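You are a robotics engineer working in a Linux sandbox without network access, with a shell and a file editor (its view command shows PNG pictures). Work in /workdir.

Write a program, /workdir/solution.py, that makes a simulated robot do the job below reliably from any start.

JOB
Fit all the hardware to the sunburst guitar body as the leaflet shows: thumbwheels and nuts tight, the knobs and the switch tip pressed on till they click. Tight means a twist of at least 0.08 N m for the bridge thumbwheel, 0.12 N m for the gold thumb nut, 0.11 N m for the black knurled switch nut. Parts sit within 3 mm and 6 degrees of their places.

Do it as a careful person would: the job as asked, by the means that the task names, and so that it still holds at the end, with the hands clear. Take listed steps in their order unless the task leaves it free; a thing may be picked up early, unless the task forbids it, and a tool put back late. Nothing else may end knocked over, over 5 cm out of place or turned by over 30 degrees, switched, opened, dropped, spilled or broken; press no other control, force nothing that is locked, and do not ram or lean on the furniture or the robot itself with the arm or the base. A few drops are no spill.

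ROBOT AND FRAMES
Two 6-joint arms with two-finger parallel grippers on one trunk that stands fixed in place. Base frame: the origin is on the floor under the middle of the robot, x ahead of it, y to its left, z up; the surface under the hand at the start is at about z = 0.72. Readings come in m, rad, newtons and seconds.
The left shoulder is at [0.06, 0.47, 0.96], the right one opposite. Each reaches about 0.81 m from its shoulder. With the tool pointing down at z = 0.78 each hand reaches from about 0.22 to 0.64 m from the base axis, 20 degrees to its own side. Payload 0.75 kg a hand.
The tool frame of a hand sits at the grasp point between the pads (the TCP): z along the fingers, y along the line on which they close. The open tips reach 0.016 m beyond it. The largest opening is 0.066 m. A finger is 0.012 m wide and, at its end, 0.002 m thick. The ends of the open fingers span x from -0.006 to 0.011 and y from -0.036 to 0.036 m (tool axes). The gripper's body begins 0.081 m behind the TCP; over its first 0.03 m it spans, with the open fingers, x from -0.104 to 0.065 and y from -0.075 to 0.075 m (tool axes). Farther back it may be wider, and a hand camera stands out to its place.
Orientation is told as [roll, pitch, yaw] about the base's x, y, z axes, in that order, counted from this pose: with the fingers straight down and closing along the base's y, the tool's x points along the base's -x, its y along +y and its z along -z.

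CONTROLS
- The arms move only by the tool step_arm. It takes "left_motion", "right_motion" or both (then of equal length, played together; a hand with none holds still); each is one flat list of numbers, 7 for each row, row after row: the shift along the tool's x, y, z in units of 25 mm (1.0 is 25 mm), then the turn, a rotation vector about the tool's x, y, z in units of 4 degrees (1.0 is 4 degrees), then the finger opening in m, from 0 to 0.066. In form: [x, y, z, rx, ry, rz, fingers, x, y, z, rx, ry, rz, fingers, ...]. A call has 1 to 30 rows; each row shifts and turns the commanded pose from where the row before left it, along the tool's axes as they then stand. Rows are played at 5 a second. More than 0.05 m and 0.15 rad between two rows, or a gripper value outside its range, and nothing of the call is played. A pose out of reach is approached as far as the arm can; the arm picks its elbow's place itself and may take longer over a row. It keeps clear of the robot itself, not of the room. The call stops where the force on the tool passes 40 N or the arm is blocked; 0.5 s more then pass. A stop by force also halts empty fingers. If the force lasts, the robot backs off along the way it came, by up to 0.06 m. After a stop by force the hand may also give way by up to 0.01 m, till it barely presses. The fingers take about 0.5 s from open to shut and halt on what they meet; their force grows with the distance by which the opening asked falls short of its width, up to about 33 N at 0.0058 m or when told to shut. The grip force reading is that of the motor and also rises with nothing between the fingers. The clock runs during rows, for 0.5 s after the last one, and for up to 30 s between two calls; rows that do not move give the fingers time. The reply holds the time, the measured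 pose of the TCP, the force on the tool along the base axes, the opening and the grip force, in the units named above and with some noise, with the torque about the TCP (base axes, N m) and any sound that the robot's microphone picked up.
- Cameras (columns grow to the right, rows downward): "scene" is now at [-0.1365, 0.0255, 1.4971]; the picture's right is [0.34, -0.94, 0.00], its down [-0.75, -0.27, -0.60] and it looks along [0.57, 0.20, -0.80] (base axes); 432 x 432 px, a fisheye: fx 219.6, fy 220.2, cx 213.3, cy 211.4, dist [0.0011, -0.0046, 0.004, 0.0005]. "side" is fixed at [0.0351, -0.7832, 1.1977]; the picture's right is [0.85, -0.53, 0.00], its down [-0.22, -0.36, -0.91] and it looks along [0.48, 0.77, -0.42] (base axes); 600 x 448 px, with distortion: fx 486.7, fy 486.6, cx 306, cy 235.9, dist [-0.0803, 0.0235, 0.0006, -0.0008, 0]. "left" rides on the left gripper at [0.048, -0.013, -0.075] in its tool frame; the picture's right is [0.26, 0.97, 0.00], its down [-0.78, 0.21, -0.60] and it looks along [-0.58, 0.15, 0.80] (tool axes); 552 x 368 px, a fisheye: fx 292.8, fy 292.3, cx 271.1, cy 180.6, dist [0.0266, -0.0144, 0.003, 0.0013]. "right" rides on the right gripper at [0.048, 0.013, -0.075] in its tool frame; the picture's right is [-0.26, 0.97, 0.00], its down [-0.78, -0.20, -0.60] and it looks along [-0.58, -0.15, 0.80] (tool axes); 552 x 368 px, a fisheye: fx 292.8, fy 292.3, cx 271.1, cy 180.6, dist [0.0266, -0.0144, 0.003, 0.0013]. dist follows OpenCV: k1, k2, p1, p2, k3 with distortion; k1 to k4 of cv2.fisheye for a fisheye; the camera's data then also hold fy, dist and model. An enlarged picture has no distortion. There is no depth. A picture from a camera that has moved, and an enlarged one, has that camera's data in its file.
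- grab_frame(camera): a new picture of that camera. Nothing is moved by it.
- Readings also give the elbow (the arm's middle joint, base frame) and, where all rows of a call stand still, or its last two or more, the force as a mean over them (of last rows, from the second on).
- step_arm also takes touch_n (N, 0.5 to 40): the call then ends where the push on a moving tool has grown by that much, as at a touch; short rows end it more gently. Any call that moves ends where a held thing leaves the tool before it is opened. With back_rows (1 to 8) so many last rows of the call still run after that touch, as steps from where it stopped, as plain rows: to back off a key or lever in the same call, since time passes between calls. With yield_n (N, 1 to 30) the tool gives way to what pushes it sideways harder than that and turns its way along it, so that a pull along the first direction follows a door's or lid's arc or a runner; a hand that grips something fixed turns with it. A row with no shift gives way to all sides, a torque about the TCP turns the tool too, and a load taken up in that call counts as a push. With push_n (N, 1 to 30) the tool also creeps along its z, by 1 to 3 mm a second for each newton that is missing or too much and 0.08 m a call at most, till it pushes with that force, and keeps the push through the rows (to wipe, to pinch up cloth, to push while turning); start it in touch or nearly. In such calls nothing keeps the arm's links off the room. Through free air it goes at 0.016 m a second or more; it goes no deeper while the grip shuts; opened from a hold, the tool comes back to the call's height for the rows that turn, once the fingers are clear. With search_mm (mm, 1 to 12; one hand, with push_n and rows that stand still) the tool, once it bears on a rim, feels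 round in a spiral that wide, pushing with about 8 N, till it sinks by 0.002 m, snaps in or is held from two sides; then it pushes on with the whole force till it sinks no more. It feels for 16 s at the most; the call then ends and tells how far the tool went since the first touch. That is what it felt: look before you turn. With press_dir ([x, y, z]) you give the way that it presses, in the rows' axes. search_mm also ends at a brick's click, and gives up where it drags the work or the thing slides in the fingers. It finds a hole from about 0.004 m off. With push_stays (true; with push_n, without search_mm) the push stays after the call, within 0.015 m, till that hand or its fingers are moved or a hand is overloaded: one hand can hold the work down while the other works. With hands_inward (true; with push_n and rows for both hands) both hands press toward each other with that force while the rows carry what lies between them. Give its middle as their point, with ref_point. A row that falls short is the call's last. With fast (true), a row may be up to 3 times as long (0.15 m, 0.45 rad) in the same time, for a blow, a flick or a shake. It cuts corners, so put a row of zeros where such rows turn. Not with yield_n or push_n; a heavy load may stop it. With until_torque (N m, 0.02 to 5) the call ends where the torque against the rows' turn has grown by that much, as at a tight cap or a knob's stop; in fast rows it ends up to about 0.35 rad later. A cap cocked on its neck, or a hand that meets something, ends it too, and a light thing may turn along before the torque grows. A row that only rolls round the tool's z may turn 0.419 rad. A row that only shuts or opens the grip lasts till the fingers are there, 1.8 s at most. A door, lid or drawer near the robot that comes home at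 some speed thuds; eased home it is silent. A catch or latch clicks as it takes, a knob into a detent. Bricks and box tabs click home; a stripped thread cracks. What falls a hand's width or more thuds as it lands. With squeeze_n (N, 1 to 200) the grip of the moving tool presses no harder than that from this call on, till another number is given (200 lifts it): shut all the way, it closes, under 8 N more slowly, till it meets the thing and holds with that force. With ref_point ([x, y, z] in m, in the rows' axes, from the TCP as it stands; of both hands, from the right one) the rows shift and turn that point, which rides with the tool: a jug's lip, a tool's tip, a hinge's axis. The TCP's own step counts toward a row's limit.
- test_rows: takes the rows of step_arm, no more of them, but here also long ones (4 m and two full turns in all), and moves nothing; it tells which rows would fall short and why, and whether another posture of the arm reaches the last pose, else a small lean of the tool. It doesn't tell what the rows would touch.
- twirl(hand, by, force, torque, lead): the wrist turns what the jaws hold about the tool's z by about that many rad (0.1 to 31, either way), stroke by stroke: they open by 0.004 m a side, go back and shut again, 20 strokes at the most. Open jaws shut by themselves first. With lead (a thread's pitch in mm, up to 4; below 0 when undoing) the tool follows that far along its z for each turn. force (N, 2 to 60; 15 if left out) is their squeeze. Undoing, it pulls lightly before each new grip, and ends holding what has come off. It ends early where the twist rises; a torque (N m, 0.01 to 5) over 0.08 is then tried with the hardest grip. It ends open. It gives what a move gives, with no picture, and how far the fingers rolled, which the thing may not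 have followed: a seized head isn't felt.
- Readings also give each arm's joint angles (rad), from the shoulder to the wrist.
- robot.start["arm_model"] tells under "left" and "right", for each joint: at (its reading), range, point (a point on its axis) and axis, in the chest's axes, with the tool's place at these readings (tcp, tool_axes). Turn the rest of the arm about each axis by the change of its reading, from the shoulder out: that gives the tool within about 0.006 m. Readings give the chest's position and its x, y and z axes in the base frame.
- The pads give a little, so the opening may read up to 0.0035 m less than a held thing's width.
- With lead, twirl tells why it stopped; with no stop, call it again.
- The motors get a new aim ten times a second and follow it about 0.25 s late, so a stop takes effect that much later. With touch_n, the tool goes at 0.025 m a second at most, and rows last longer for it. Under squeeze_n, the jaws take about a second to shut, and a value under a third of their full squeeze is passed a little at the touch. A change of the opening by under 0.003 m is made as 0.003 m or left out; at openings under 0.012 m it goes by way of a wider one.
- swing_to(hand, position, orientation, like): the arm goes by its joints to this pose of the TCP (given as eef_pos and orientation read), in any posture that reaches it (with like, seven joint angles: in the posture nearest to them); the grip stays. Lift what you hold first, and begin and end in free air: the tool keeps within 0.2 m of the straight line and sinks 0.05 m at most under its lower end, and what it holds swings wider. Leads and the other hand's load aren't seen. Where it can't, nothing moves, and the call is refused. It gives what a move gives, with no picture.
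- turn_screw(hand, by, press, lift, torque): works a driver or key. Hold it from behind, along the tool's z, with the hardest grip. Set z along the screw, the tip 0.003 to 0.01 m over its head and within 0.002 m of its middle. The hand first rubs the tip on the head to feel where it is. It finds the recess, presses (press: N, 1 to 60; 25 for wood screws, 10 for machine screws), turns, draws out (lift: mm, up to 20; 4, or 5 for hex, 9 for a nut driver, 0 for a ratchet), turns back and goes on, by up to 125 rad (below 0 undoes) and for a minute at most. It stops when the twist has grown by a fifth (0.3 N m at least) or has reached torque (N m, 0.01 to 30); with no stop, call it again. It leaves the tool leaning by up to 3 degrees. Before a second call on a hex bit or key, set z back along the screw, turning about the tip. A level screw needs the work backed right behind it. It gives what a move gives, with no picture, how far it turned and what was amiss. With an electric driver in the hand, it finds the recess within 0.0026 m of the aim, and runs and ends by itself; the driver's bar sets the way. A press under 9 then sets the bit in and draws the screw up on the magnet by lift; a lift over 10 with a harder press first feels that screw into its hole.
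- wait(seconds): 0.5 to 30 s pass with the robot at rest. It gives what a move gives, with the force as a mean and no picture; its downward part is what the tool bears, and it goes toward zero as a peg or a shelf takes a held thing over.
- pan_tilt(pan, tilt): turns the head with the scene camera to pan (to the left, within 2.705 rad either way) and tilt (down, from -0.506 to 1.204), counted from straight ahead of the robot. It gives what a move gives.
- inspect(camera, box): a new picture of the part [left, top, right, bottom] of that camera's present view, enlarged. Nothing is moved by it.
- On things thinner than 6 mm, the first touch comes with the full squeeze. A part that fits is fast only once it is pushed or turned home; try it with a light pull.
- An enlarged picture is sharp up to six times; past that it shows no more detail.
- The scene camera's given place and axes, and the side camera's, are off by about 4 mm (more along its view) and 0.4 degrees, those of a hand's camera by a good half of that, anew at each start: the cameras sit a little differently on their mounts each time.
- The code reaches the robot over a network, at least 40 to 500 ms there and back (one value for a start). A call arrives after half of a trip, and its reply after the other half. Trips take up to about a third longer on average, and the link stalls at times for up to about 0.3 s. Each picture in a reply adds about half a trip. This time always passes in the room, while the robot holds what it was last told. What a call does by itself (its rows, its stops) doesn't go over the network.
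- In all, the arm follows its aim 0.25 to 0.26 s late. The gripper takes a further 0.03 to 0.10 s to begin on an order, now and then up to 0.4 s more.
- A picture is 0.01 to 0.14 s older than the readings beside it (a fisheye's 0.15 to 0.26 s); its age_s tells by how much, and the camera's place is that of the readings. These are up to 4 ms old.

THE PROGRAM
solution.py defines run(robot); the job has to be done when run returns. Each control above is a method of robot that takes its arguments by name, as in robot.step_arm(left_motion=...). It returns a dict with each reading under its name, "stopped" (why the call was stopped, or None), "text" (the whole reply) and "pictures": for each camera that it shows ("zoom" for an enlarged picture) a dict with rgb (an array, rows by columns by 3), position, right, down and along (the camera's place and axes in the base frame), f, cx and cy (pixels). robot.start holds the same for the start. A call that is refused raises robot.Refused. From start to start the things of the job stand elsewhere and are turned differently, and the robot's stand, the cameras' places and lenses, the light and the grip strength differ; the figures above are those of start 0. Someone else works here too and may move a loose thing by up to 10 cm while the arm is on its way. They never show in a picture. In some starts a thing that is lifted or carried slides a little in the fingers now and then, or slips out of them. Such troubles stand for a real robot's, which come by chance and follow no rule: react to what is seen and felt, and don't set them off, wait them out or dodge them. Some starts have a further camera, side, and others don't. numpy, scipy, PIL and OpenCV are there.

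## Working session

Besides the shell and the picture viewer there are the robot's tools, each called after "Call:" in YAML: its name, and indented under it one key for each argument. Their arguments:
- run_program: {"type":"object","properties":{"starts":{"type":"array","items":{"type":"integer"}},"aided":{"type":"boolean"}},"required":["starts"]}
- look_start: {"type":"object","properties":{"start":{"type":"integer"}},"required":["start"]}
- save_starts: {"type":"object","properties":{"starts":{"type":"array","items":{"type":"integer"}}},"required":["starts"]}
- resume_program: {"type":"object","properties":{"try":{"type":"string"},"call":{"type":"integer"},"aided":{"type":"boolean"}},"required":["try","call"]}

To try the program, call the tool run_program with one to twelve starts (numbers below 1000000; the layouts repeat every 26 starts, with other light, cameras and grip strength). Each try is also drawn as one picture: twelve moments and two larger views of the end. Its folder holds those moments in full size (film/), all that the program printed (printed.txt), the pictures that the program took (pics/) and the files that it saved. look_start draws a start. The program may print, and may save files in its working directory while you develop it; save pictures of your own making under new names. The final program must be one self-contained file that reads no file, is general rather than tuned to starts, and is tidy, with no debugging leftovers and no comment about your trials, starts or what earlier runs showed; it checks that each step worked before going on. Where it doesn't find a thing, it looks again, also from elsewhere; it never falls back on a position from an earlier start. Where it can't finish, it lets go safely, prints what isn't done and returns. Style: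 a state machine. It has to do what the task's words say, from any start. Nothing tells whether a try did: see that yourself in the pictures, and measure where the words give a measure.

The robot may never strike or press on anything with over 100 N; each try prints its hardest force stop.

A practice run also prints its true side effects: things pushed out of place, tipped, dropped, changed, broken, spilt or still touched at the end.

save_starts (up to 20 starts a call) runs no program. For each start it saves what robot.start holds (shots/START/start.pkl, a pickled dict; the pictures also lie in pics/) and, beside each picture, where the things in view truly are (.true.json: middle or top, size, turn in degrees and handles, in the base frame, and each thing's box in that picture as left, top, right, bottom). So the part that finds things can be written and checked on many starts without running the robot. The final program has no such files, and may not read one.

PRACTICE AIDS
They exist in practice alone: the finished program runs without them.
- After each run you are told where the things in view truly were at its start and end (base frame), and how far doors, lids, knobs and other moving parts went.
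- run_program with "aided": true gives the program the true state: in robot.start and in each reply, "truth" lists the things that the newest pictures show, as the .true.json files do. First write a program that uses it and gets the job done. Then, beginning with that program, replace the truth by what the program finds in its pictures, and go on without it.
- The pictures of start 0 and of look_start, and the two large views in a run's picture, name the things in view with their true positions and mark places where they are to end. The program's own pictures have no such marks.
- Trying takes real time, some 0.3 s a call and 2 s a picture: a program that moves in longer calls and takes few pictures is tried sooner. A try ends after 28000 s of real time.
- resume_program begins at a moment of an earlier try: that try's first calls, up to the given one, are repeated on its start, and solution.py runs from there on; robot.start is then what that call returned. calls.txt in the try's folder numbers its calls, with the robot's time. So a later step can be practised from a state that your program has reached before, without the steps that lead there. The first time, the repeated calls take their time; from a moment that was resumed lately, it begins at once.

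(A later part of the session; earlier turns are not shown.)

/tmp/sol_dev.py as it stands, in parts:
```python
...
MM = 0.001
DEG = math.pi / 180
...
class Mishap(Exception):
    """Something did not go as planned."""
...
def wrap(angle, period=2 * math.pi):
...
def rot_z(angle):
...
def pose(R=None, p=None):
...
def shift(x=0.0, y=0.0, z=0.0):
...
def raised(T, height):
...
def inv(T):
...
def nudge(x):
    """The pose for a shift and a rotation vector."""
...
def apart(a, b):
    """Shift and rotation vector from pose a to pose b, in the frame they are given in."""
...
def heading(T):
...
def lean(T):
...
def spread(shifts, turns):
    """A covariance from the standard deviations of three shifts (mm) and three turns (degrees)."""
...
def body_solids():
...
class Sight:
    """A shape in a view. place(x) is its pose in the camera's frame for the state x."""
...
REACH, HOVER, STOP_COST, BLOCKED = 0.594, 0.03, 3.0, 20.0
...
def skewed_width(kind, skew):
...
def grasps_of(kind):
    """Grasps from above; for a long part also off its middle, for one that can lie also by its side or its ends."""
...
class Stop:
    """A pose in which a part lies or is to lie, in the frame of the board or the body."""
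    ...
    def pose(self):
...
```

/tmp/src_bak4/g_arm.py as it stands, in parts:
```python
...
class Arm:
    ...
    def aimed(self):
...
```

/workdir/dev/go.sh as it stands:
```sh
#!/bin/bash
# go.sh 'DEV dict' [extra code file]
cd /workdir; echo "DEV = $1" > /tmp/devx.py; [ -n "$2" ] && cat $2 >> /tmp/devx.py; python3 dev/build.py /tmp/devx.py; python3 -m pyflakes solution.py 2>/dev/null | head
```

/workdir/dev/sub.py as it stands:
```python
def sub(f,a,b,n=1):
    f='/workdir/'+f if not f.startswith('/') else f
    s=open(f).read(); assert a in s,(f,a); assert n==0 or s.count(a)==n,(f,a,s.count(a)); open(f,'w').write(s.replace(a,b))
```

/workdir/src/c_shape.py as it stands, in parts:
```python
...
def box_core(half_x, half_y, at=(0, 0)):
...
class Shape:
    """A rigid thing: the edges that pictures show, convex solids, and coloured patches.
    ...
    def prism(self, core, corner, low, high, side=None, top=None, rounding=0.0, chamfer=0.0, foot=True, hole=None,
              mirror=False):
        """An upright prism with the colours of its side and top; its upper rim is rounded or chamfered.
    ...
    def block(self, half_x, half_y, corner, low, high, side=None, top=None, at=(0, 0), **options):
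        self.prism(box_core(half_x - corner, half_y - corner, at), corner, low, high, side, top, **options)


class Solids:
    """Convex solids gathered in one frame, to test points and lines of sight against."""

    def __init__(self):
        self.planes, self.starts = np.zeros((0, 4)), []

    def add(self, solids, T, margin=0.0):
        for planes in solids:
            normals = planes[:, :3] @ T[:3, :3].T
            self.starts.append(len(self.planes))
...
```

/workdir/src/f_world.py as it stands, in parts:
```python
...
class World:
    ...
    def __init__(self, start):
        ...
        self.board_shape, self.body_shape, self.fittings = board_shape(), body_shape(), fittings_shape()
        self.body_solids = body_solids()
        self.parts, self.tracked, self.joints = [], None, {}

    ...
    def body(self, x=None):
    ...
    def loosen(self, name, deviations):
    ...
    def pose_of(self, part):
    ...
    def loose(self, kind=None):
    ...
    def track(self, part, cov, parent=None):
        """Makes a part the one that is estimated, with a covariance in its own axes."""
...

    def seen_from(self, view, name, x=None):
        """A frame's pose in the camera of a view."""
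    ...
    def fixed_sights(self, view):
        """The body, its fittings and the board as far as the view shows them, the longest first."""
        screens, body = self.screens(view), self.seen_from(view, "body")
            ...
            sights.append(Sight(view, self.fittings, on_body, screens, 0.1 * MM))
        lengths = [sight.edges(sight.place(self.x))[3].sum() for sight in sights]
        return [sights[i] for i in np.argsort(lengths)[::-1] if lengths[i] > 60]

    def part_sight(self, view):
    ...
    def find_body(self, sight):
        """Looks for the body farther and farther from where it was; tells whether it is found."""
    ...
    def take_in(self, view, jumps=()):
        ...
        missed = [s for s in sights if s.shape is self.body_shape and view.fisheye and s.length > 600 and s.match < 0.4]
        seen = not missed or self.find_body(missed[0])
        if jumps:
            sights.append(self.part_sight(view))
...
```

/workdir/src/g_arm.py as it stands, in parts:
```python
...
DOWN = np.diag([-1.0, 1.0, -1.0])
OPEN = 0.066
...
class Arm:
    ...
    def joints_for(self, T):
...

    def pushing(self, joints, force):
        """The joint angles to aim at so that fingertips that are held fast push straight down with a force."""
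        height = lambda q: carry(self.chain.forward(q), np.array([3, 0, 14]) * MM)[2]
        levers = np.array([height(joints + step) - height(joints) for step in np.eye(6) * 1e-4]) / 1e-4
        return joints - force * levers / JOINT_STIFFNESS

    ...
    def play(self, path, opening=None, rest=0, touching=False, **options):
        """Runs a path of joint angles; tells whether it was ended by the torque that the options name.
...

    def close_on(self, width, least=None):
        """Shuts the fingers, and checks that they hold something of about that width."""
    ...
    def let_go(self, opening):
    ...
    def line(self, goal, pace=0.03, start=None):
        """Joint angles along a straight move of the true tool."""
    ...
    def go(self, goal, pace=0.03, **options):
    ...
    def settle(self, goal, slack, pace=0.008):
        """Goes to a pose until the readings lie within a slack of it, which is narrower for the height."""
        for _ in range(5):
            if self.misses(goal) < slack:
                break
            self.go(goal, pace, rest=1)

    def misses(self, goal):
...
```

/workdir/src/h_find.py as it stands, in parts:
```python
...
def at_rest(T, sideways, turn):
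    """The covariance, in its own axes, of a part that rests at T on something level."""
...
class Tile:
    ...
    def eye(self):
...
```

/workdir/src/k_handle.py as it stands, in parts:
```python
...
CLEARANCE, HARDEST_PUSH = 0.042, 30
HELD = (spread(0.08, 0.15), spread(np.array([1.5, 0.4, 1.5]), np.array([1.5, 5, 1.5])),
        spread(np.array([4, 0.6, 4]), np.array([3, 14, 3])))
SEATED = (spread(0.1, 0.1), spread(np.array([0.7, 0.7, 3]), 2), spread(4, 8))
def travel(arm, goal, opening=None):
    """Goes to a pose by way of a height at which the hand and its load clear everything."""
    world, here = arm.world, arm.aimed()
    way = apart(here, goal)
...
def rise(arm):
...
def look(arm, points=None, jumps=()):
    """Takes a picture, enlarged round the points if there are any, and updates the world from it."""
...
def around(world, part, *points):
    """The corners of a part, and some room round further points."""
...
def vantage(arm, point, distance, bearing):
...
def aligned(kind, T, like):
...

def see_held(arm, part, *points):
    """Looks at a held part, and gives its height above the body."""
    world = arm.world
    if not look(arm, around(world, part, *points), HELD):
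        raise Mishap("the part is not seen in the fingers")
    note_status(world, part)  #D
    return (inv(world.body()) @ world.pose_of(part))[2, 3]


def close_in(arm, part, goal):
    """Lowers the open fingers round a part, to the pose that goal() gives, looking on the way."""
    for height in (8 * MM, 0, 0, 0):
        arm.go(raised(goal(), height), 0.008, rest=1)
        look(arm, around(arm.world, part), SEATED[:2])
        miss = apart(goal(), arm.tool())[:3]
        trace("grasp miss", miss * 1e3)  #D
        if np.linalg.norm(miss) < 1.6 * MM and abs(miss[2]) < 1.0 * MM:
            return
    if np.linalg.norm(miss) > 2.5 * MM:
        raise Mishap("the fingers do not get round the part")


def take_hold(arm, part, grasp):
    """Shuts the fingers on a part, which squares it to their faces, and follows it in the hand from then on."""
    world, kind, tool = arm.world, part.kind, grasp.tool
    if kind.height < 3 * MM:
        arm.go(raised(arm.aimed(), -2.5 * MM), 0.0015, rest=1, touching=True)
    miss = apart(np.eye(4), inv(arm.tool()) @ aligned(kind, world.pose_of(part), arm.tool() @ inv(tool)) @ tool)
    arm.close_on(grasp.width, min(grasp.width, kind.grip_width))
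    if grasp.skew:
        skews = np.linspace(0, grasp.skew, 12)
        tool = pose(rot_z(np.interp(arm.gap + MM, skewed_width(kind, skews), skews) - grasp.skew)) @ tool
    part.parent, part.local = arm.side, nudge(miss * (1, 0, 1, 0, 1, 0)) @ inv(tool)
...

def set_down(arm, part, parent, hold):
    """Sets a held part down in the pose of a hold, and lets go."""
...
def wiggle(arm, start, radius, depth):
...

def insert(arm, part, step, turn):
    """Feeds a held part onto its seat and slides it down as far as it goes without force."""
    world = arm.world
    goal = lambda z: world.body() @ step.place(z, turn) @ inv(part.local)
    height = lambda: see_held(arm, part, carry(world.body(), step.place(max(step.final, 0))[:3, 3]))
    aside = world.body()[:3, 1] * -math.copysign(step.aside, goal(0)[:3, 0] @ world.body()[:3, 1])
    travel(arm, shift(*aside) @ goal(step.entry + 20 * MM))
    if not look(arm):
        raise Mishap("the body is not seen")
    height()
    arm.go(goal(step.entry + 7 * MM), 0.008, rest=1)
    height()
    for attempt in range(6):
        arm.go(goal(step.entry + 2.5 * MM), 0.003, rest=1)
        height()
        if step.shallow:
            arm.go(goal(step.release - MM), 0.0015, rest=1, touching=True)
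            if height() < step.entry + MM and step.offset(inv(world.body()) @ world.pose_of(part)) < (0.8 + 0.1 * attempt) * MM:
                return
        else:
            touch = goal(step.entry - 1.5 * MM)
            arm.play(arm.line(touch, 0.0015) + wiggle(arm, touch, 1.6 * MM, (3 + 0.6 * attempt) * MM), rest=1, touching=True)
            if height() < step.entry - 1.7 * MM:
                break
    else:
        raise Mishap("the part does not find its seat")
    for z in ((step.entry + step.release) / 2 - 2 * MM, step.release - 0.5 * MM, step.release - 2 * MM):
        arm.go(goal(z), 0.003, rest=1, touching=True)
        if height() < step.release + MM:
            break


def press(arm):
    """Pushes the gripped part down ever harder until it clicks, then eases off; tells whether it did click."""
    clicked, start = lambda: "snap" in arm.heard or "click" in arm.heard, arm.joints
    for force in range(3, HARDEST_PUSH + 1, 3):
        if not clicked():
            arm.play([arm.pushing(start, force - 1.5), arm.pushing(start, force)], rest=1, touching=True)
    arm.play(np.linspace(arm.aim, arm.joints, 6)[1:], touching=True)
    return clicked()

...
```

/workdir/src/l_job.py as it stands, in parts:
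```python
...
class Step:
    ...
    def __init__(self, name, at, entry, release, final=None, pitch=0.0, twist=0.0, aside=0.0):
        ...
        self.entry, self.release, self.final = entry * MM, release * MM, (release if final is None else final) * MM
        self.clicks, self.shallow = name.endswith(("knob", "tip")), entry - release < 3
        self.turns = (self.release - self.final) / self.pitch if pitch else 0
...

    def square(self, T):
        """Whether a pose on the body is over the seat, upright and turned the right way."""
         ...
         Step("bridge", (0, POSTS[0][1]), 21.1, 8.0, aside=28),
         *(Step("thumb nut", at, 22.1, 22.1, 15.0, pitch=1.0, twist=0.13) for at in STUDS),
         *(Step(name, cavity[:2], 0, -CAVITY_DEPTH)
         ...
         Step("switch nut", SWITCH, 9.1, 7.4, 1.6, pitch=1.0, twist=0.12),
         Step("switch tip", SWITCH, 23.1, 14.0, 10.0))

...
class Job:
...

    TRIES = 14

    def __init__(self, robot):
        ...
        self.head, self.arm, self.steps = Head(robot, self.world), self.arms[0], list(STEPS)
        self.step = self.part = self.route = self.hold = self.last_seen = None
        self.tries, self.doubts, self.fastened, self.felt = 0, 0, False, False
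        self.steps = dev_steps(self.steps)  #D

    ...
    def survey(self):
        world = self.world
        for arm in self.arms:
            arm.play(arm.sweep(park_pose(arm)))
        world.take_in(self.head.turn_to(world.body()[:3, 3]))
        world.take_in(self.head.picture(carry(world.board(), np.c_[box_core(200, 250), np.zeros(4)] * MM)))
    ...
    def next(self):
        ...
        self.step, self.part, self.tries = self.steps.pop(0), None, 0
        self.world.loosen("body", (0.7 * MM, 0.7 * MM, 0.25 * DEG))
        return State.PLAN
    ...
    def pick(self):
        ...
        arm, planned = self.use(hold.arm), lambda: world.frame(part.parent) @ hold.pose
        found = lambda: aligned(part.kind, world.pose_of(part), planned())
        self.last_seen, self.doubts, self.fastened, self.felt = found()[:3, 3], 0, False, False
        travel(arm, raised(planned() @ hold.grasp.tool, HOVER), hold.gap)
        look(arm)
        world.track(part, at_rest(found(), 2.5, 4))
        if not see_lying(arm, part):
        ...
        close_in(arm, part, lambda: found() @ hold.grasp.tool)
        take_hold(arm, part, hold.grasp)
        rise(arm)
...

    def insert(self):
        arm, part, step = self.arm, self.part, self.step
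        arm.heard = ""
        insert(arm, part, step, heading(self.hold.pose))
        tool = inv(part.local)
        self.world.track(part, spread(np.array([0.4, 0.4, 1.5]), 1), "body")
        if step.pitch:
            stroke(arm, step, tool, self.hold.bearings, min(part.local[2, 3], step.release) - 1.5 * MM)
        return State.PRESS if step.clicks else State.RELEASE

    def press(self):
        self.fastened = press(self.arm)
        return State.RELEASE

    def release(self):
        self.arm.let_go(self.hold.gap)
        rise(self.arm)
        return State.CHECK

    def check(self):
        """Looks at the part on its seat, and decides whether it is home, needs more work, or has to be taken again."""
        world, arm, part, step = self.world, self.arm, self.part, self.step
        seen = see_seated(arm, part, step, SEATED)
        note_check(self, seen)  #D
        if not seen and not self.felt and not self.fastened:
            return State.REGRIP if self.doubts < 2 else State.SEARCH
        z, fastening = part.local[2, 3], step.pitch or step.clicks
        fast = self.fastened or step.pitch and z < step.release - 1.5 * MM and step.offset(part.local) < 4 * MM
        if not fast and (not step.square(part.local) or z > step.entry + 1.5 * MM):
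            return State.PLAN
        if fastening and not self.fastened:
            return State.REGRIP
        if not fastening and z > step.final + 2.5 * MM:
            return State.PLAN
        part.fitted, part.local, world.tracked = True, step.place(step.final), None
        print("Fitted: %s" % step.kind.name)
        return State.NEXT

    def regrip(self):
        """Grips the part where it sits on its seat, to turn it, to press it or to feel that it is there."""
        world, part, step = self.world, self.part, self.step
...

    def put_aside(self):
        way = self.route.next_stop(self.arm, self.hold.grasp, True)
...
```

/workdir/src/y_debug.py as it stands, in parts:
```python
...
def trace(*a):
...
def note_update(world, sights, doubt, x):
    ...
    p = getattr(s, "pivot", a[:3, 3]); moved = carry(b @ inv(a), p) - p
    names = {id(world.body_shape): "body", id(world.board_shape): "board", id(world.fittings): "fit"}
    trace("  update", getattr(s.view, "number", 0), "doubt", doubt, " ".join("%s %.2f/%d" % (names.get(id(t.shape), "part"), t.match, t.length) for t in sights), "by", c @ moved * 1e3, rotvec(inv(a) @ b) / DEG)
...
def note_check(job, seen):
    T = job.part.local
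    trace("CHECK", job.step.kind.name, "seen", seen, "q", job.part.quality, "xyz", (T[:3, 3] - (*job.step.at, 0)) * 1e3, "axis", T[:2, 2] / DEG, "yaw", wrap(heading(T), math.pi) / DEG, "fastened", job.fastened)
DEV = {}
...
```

```bash
cd /workdir && cat > /tmp/e2.py <<'EOF'
exec(open('/workdir/dev/sub.py').read())
# ---- shapes and world
sub('src/c_shape.py', '''        self.prism(box_core(half_x - corner, half_y - corner, at), corner, low, high, side, top, **options)
''', '''        self.prism(box_core(half_x - corner, half_y - corner, at), corner, low, high, side, top, **options)

    def include(self, other, T):
        """Takes in another shape at a pose, with every second sample of it."""
        edges, patches, solids = other.edges[::2].copy(), other.patches[::2].copy(), Solids().add(other.solids, T)
        for rows, vectors, size in ((edges, 12, 13), (patches, 6, 6)):
            rows[:, :vectors] = (rows[:, :vectors].reshape(-1, 3) @ T[:3, :3].T).reshape(-1, vectors)
            rows[:, :3] += T[:3, 3]
            rows[:, size] *= 2
        self.edges, self.patches = np.vstack([self.edges, edges]), np.vstack([self.patches, patches])
        self.solids += np.split(solids.planes, solids.starts[1:])
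''')
sub('src/f_world.py', '''        self.body_solids = body_solids()
''', '''        self.body_solids, self.hardware = body_solids(), Shape()
''')
sub('src/f_world.py', '''    def seen_from(self, view, name, x=None):''', '''    def count_as_fitted(self, part, local):
        """From now on the part serves as a landmark on the body."""
        part.fitted, part.local, self.tracked = True, local, None
        self.hardware.include(part.kind.shape, local)

    def seen_from(self, view, name, x=None):''')
sub('src/f_world.py', '''        """The body, its fittings and the board as far as the view shows them, the longest first."""''',
 '''        """The body, what stands on it and the board as far as the view shows them, the most telling first."""''')
sub('src/f_world.py', '''        lengths = [sight.edges(sight.place(self.x))[3].sum() for sight in sights]
        return [sights[i] for i in np.argsort(lengths)[::-1] if lengths[i] > 60]
''', '''        if self.hardware.solids:
            screens = self.screens(view, parts=self.loose()).add(self.fittings.solids + self.body_solids, body, 0.3 * MM)
            sights.append(Sight(view, self.hardware, on_body, screens, 0.3 * MM))
        lengths = np.array([sight.edges(sight.place(self.x))[3].sum() for sight in sights])
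        return [sights[i] for i in np.argsort(-lengths * (1, 1, 2, 2)[:len(sights)]) if lengths[i] > 60]
''')
sub('src/f_world.py', '''        seen = not missed or self.find_body(missed[0])
''', '''        borne_out = any(s.match > 0.5 and s.length > 150 for s in sights if s.shape in (self.fittings, self.hardware))
        seen = not missed or borne_out or self.find_body(missed[0])
''')
sub('src/y_debug.py', 'id(world.fittings): "fit"}', 'id(world.fittings): "fit", id(world.hardware): "hw"}')
# ---- arm
sub('src/g_arm.py', '''        for _ in range(5):
            if self.misses(goal) < slack:
                break
            self.go(goal, pace, rest=1)
''', '''        for attempt in range(5):
            if self.misses(goal) < slack:
                break
            if attempt > 1 and self.misses(goal) > 6 * MM:
                raise Mishap("the hand is held up")
            self.go(goal, pace, rest=1)
''')
sub('src/g_arm.py', '''    def close_on(self''', '''    def clicked(self):
        return "snap" in self.heard or "click" in self.heard

    def close_on(self''')
# ---- handling
s = open('src/k_handle.py').read()
s = s.replace('world, here = arm.world, arm.aimed()', 'world, here = arm.world, arm.tool()')
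a, b = s.index('def see_held('), s.index('def set_down(')
s = s[:a] + '''def see_held(arm, part, *points):
    if not look(arm, around(arm.world, part, *points), HELD):
        raise Mishap("the part is not seen in the fingers")
    note_status(arm.world, part)  #D


def close_in(arm, part, goal):
    """Lowers the open fingers round a part, to the pose that goal() gives, looking on the way."""
    for height, slack in ((9, 2.0), (0, 1.4), (0, 1.4), (0, 1.4)):
        arm.settle(raised(goal(), height * MM), slack * MM)
        look(arm, around(arm.world, part), SEATED[:2])
        trace("grasp miss", apart(goal(), arm.tool())[:3] * 1e3)  #D
        if arm.misses(goal()) < 1.8 * MM:
            return
    if arm.misses(goal()) > 3 * MM:
        raise Mishap("the fingers do not get round the part")


def take_hold(arm, part, grasp, skew):
    """Shuts the fingers on a part, which squares it to their faces, and follows it in the hand from then on."""
    world, kind, tool = arm.world, part.kind, pose(rot_z(skew)) @ grasp.tool
    if kind.height < 3 * MM:
        arm.go(raised(arm.tool(), -2.5 * MM), 0.0015, rest=1, touching=True)
    miss = apart(np.eye(4), inv(arm.tool()) @ aligned(kind, world.pose_of(part), arm.tool() @ inv(tool)) @ tool)
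    arm.close_on(skewed_width(kind, skew) if skew else grasp.width, min(grasp.width, kind.grip_width))
    skews = np.linspace(0, skew, 12)
    tool = pose(rot_z(np.interp(arm.gap + MM, skewed_width(kind, skews), skews))) @ grasp.tool
    part.parent, part.local = arm.side, nudge(miss * (1, 0, 1, 0, 1, 0)) @ inv(tool)
    world.track(part, spread(np.array([0.8, 0.5, 0.8]), np.array([1.5, 2.5, 8 if skew else 1.5])))


''' + s[b:]
a = s.index('def insert(')
s = s[:a] + '''def insert(arm, part, step, turn):
    """Feeds a held part onto its seat, by taps that are each checked, and slides it down as far as it goes freely."""
    world, axis = arm.world, part.local[:3, 2]
    goal = lambda z: world.body() @ step.place(z, turn) @ inv(part.local)

    def see():
        """The part's height, and how far it is off its seat."""
        look(arm)
        see_held(arm, part, step.seat(world))
        if axis @ part.local[:3, 2] < math.cos(8 * DEG):
            raise Mishap("the part has turned in the fingers")
        T = inv(world.body()) @ world.pose_of(part)
        return T[2, 3], step.offset(T)

    aside = world.body()[:3, 1] * -math.copysign(step.aside, goal(0)[:3, 0] @ world.body()[:3, 1])
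    travel(arm, shift(*aside) @ goal(step.entry + 20 * MM))
    see()
    arm.settle(goal(step.entry + 19 * MM), 2.5 * MM)
    arm.go(goal(step.entry + 6 * MM), 0.008, rest=1)
    see()
    for attempt in range(12):
        aim = shift(*rot_z(2.4 * attempt)[0] * (attempt > 3) * MM)
        arm.go(aim @ goal(step.entry + 2.5 * MM), 0.003, rest=1)
        if step.shallow:
            arm.go(goal(step.release - MM), 0.0015, rest=1, touching=True)
        elif attempt % 2:
            touch = aim @ goal(step.entry - 1.5 * MM)
            arm.play(arm.line(touch, 0.0015) + wiggle(arm, touch, 1.6 * MM, 2.5 * MM), rest=1, touching=True)
        else:
            arm.go(aim @ goal(step.entry - (3 + 0.1 * attempt) * MM), 0.0015, rest=1, touching=True)
        z, offset = see()
        if step.takes(z, offset, attempt):
            break
    else:
        raise Mishap("the part does not find its seat")
    for depth in ((step.entry + step.release) / 2 - 2 * MM, step.release - 0.5 * MM, step.release - 2 * MM):
        if z > step.release + MM and not step.shallow:
            arm.go(goal(depth), 0.003, rest=1, touching=True)
            z, offset = see()
    if offset > 2.8 * MM:
        raise Mishap("the part has gone down beside its seat")


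def press(arm):
    """Pushes the gripped part down ever harder until it clicks, then eases off."""
    for force in range(3, HARDEST_PUSH + 1, 3):
        if not arm.clicked():
            arm.play([arm.pushing(force - 1.5), arm.pushing(force)], rest=1, touching=True)
    arm.play([arm.joints], rest=1, touching=True)


class Thread:
    """How far a nut has been screwed down: the turns made, the last heights seen, and the signs that it is tight."""

    def __init__(self, step):
        self.step, self.turns, self.strain, self.sightings = step, 0.0, 0.0, [(step.release, 0.0)] * 2

    def counted(self):
        return max(self.step.release - self.step.pitch * self.turns, self.step.final)

    def height(self):
        """The height by the count of turns, corrected a little by what was seen."""
        return max(self.counted() + np.clip(np.median(self.sightings, 0)[1], -0.7 * MM, 0.7 * MM), self.step.final)

    def sighted(self, z):
        self.sightings = self.sightings[-2:] + [(z, z - self.counted())]

    def stroked(self, angle, end):
        """Counts a stroke that ended "stiff", "free", or with the nut "lost" from the fingers.

        Past the end of the thread, the fingers slip round a tight nut or work their way off it.
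        """
        self.turns += angle / (2 * math.pi)
        if end == "stiff":
            self.strain += 1 if self.turns > self.step.turns - 1 else 0.3
        elif self.turns > self.step.turns + 0.2:
            self.strain += 1 if end == "lost" else 0.34 * (self.strain >= 1)

    def caught(self):
        return self.strain >= 1 or np.median(self.sightings, 0)[0] < self.step.release - 0.7 * MM

    def tight(self):
        return self.strain >= 3 or self.caught() and self.turns > 2 * self.step.turns + 3

    def idles(self):
        return not self.caught() and self.turns > self.step.turns + 2


def arc(arm, step, tool, bearings, heights, pace=8 * DEG):
    """Joint angles that take a grasp round a seat's axis, between two bearings and two heights."""
    rows = max(1, math.ceil(abs(bearings[1] - bearings[0]) / pace))
    return [arm.joints_for(arm.world.body() @ step.place(z, bearing) @ tool)
            for bearing, z in np.linspace(*np.array([bearings, heights]).T, rows + 1)[1:]]


def stroke(arm, thread, tool, bearings):
    """Turns the gripped nut from one bearing to the other, or until it goes stiff; gives the bearing reached."""
    step, middle, end = thread.step, sum(bearings) / 2, "lost"
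    z = thread.height() - (0.3 if thread.caught() else 1.5) * MM
    lower = max(z + step.pitch * (bearings[1] - bearings[0]) / (2 * math.pi), step.final - MM)
    try:
        stiff = arm.play(arc(arm, step, tool, bearings, (z, lower)), touching=True, until_torque=step.twist)
        end = "stiff" if stiff else "free"
    finally:
        reached = middle + wrap(heading(inv(arm.world.body()) @ arm.tool() @ inv(tool)) - middle)
        thread.stroked(bearings[0] - reached, end)
        trace("STROKE", (bearings[0] - reached) / DEG, "of", (bearings[0] - bearings[1]) / DEG, end, "turns %.2f" % thread.turns, "strain", thread.strain, "z %.2f" % (thread.height() / MM), "seen", np.array(thread.sightings)[:, 0] / MM)  #D
    return reached


def see_seated(arm, part, step, jumps):
    """Looks at the body, then closely at a part on its seat; tells whether the part is seen."""
    look(arm)
    arm.world.track(part, spread(np.array([0.12, 0.12, 1.5]), 0.7))
    return look(arm, around(arm.world, part, step.seat(arm.world)), jumps)


def screw_down(arm, part, thread, hold):
    """Turns a gripped nut, by strokes that get shorter toward the end, until it is tight or proves to idle."""
    world, step, tool, (first, last) = arm.world, thread.step, hold.grasp.tool, hold.bearings
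    upright, start, looked = bool(tool[2, 2] < -0.98), first, (thread.turns, first)

    def span():
        free = max((step.turns - 0.4 - thread.turns) * 360, 100 if upright else 55)
        return min(first - last, (40 if thread.strain >= 1 else free) * DEG)

    while True:
        reached = stroke(arm, thread, tool, (start, start - span()))
        arm.let_go(hold.gap)
        if thread.tight() or thread.idles():
            return
        start = (first + last + span()) / 2
        back = arc(arm, step, tool, (reached, start), (thread.height(),) * 2, (18 if upright else 8) * DEG)
        arm.play(back, rest=1, fast=upright)
        if thread.turns > looked[0] + 0.33 or abs(start - looked[1]) > 20 * DEG:
            part.local, looked = step.place(thread.height()), (thread.turns, start)
            world.loosen("body", (0.3 * MM, 0.3 * MM, 0.1 * DEG))
            if see_seated(arm, part, step, SEATED[:1]) and part.quality > 0.45:
                thread.sighted(part.local[2, 3])
            trace("NUT", (part.local[:3, 3] - (*step.at, 0)) * 1e3, "q", part.quality)  #D
        arm.settle(world.body() @ step.place(thread.height(), start) @ tool, 1.6 * MM, 0.003)
        arm.close_on(hold.grasp.width)
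'''
open('src/k_handle.py', 'w').write(s)
sub('src/g_arm.py', '''    def pushing(self, joints, force):''', '''    def pushing(self, force):''')
sub('src/g_arm.py', '''        levers = np.array([height(joints + step) - height(joints) for step in np.eye(6) * 1e-4]) / 1e-4
        return joints - force''', '''        levers = np.array([height(self.joints + step) - height(self.joints) for step in np.eye(6) * 1e-4]) / 1e-4
        return self.joints - force''')
# ---- job
J = 'src/l_job.py'
sub(J, '''name.endswith(("knob", "tip")), entry - release < 3''', '''name.endswith(("knob", "tip")), entry - release < 2''')
s = open(J).read()
a, b = s.index('    def square(self, T):'), s.index('STEPS = ')
s = s[:a] + '''    def seat(self, world):
        return carry(world.body(), np.r_[self.at, max(self.final, 0)])

    def takes(self, z, offset, attempt):
        """Whether a tap that left the part at this height and offset has got it onto its seat."""
        if self.shallow:
            return z < self.entry + MM and offset < (0.8 + 0.05 * attempt) * MM
        return z < self.entry - 2.2 * MM and offset < 2 * MM or z < self.entry - 0.8 * MM and offset < 0.8 * MM

    def seats(self, T):
        """Whether a part that was let go is on its seat: home or, if it has to be fastened, ready for that."""
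        top = self.entry + (1.5 if self.shallow else -1.3) * MM if self.pitch or self.clicks else self.final + 2.5 * MM
        if self.kind.round:
            return T[2, 3] < top and self.offset(T) < 0.6 * self.kind.half[0] and lean(T) < 10 * DEG
        return T[2, 3] < top and self.offset(T) < 2.8 * MM and max(lean(T), abs(wrap(heading(T), math.pi))) < 5 * DEG


''' + s[b:]
a, b = s.index('    def insert(self):'), s.index('    def put_aside(self):')
s = s[:a] + '''    def insert(self):
        arm, part, step = self.arm, self.part, self.step
        insert(arm, part, step, heading(self.hold.pose))
        tool = inv(part.local)
        self.world.track(part, spread(np.array([0.4, 0.4, 1.5]), 1), "body")
        if step.pitch:
            stroke(arm, self.thread, tool, self.hold.bearings)
        return State.PRESS if step.clicks else State.RELEASE

    def press(self):
        press(self.arm)
        return State.RELEASE

    def release(self):
        step, local = self.step, self.part.local
        self.arm.let_go(self.hold.gap)
        rise(self.arm)
        if self.fastened() or not (step.pitch or step.clicks) and local[2, 3] < step.release + 2 * MM:
            local[2, 3] = step.final
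        return State.CHECK

    def fastened(self):
        return self.thread.tight() if self.step.pitch else self.step.clicks and self.arm.clicked()

    def check(self):
        """Looks at the part on its seat, and decides whether it is home, needs more work, or has to be taken again."""
        part, step, caught = self.part, self.step, self.thread.caught()
        if caught:
            part.local = step.place(self.thread.height())
        seen = see_seated(self.arm, part, step, SEATED[:1] if caught else SEATED)
        note_check(self, seen)  #D
        if not self.fastened():
            if self.doubts >= 2 and not caught:
                return State.SEARCH
            if seen and not caught and not step.seats(part.local):
                return State.PLAN
            if step.pitch or step.clicks or not (seen or self.felt):
                return State.REGRIP
        home = step.place(step.final, heading(part.local))
        if not part.kind.round:
            home[:2, 3] = part.local[:2, 3]
        self.world.count_as_fitted(part, home)
        print("Fitted: %s" % step.kind.name)
        return State.NEXT

    def regrip(self):
        """Grips the part where it sits on its seat, to turn it, to press it or to feel that it is there."""
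        world, part, step = self.world, self.part, self.step
        height = lambda: self.thread.height() if step.pitch else part.local[2, 3]
        stop = Stop(world, part, "body", step.place(height()), step)
        holds = [hold for arm in self.arms for hold in stop.holds(arm, grasps_of(part.kind))]
        hold = min(holds, key=lambda hold: hold.cost + (hold.grasp.handicap + 0.5 * (hold.arm is not self.arm) if hold.arm else 0))
        if hold.arm is None:
            return State.SEARCH
        arm, self.hold, self.doubts = self.use(hold.arm), hold, self.doubts + 1
        note_plan(self)  #D
        goal = lambda: world.body() @ step.place(height(), heading(hold.pose)) @ hold.grasp.tool
        travel(arm, raised(goal(), HOVER), hold.gap)
        look(arm)
        close_in(arm, part, goal)
        arm.close_on(hold.grasp.width)
        self.doubts, self.felt = 0, True
        return State.SCREW if step.pitch else State.PRESS if step.clicks else State.RELEASE

    def screw(self):
        screw_down(self.arm, self.part, self.thread, self.hold)
        rise(self.arm)
        return State.CHECK if self.fastened() else State.PLAN

    def recover(self):
        """Gets clear after a mishap, and finds out where the part is."""
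        world, arm, part, step = self.world, self.arm, self.part, self.step
        if step is None:
            return State.SURVEY
        held, self.felt = part in world.parts and part.parent == arm.side, False
        world.loosen("body", (2 * MM, 2 * MM, 0.7 * DEG))
        if held and arm.holds():
            rise(arm)
            look(arm)
            if look(arm, around(world, part), HELD):
                return State.CARRY
            self.put_aside()
            return State.SEARCH
        if held:
            world.track(part, spread(3, 8), "body")
        arm.let_go(max(arm.opening, arm.gap + 8 * MM, step.kind.grip_width + 6 * MM))
        rise(arm)
        if part not in world.parts or part.parent != "body" or step.offset(part.local) > (25 if held else 6) * MM:
            return State.SEARCH
        if held:
            part.local, self.doubts = step.place(step.release, math.pi * round(heading(part.local) / math.pi)), 1
            T = vantage(arm, step.seat(world), 0.18, heading(arm.tool() @ pose(DOWN)))
            if T is not None:
                travel(arm, T, OPEN)
        return State.CHECK

''' + s[b:]
open(J, 'w').write(s)
sub(J, 'Step("thumb nut", at, 22.1, 22.1, 15.0', 'Step("thumb nut", at, 22.1, 21.3, 15.0')
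sub(J, 'SWITCH, 23.1, 14.0, 10.0', 'SWITCH, 23.1, 20.5, 13.9')
sub(J, 'TRIES = 14', 'TRIES = 20')
sub(J, '''        self.step = self.part = self.route = self.hold = self.last_seen = None
        self.tries, self.doubts, self.fastened, self.felt = 0, 0, False, False
''', '''        self.step = self.part = self.route = self.hold = self.thread = self.last_seen = None
        self.tries, self.doubts, self.felt = 0, 0, False
''')
sub(J, '''        self.world.loosen("body", (0.7 * MM''', '''        for arm in self.arms:
            arm.heard = ""
        self.world.loosen("body", (0.7 * MM''')
sub(J, '''        found = lambda: aligned(part.kind, world.pose_of(part), planned())
        self.last_seen, self.doubts, self.fastened, self.felt = found()[:3, 3], 0, False, False
''', '''        found = lambda: aligned(part.kind, world.pose_of(part), planned()) @ pose(rot_z(hold.skew))
        self.last_seen, self.thread, self.doubts, self.felt = found()[:3, 3], Thread(self.step), 0, False
''')
sub(J, 'world.track(part, at_rest(found(), 2.5, 4))', 'world.track(part, at_rest(world.pose_of(part), 2.5, 4))')
sub(J, 'take_hold(arm, part, hold.grasp)', 'take_hold(arm, part, hold.grasp, hold.skew)')
sub('src/y_debug.py', '"fastened", job.fastened)', '"fastened", job.fastened())')
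EOF
python3 /tmp/e2.py && dev/go.sh '{}' && grep -n "def at_rest" -A14 src/h_find.py; grep -n "aimed\|\.aim\b\|fastened" src/*.py | cut -c1-140
```

```text
2610 lines
8:def at_rest(T, sideways, turn):
9-    """The covariance, in its own axes, of a part that rests at T on something level."""
10-    level = np.kron(np.eye(2), T[:3, :3])
11-    return level.T @ spread(np.array([1, 1, 0.15]) * sideways, np.array([0.1, 0.1, 1]) * turn) @ level
12-
13-
14-class Tile:
15-    """A view to search for parts in, with its camera's place on the board and what hides things from it."""
16-
17-    def __init__(self, world, view):
18-        self.world, self.view = world, view
19-        self.place = inv(world.board()) @ world.eye(view)
20-        self.screens = world.screens(view, parts=[part for part in world.parts if part.fitted])
21-        self.screens.add(world.body_solids, world.seen_from(view, "body"), -1.5 * MM)
22-
src/l_job.py:31:        """Whether a part that was let go is on its seat: home or, if it has to be fastened, ready for that."""
src/l_job.py:228:        if self.fastened() or not (step.pitch or step.clicks) and local[2, 3] < step.release + 2 * MM:
src/l_job.py:232:    def fastened(self):
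src/l_job.py:242:        if not self.fastened():
src/l_job.py:278:        return State.CHECK if self.fastened() else State.PLAN
src/y_debug.py:77:    trace("CHECK", job.step.kind.name, "seen", seen, "q", job.part.quality, "xyz", (T[:3, 3] - (*job.step.at, 0)) * 1e3, "
```

```bash
cd /workdir && cat > /tmp/e3.py <<'EOF'
exec(open('/workdir/dev/sub.py').read())
K='src/k_handle.py'
sub(K,'''    def height(self):
        """The height by the count of turns, corrected a little by what was seen."""
        return max(self.counted() + np.clip(np.median(self.sightings, 0)[1], -0.7 * MM, 0.7 * MM), self.step.final)
''','''    def height(self, limit=0.7 * MM):
        """The height by the count of turns, corrected within a limit by what was seen."""
        return max(self.counted() + np.clip(np.median(self.sightings, 0)[1], -limit, limit), self.step.final)
''')
sub(K,'part.local, looked = step.place(thread.height()), (thread','part.local, looked = step.place(thread.height(math.inf)), (thread')
sub('src/l_job.py','part.local = step.place(self.thread.height())','part.local = step.place(self.thread.height(math.inf))')
EOF
python3 /tmp/e3.py; printf 'CAP=3300\nFLAT={}\nDROP={}\n' > /tmp/x.py; dev/go.sh '{61:"A",38:"AE",33:"BD",30:"BE",56:"CE",28:"EA",29:"E",32:"E",35:"EC",39:"EB",36:"DE",37:"A"}' /tmp/x.py
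```

```text
2613 lines
```

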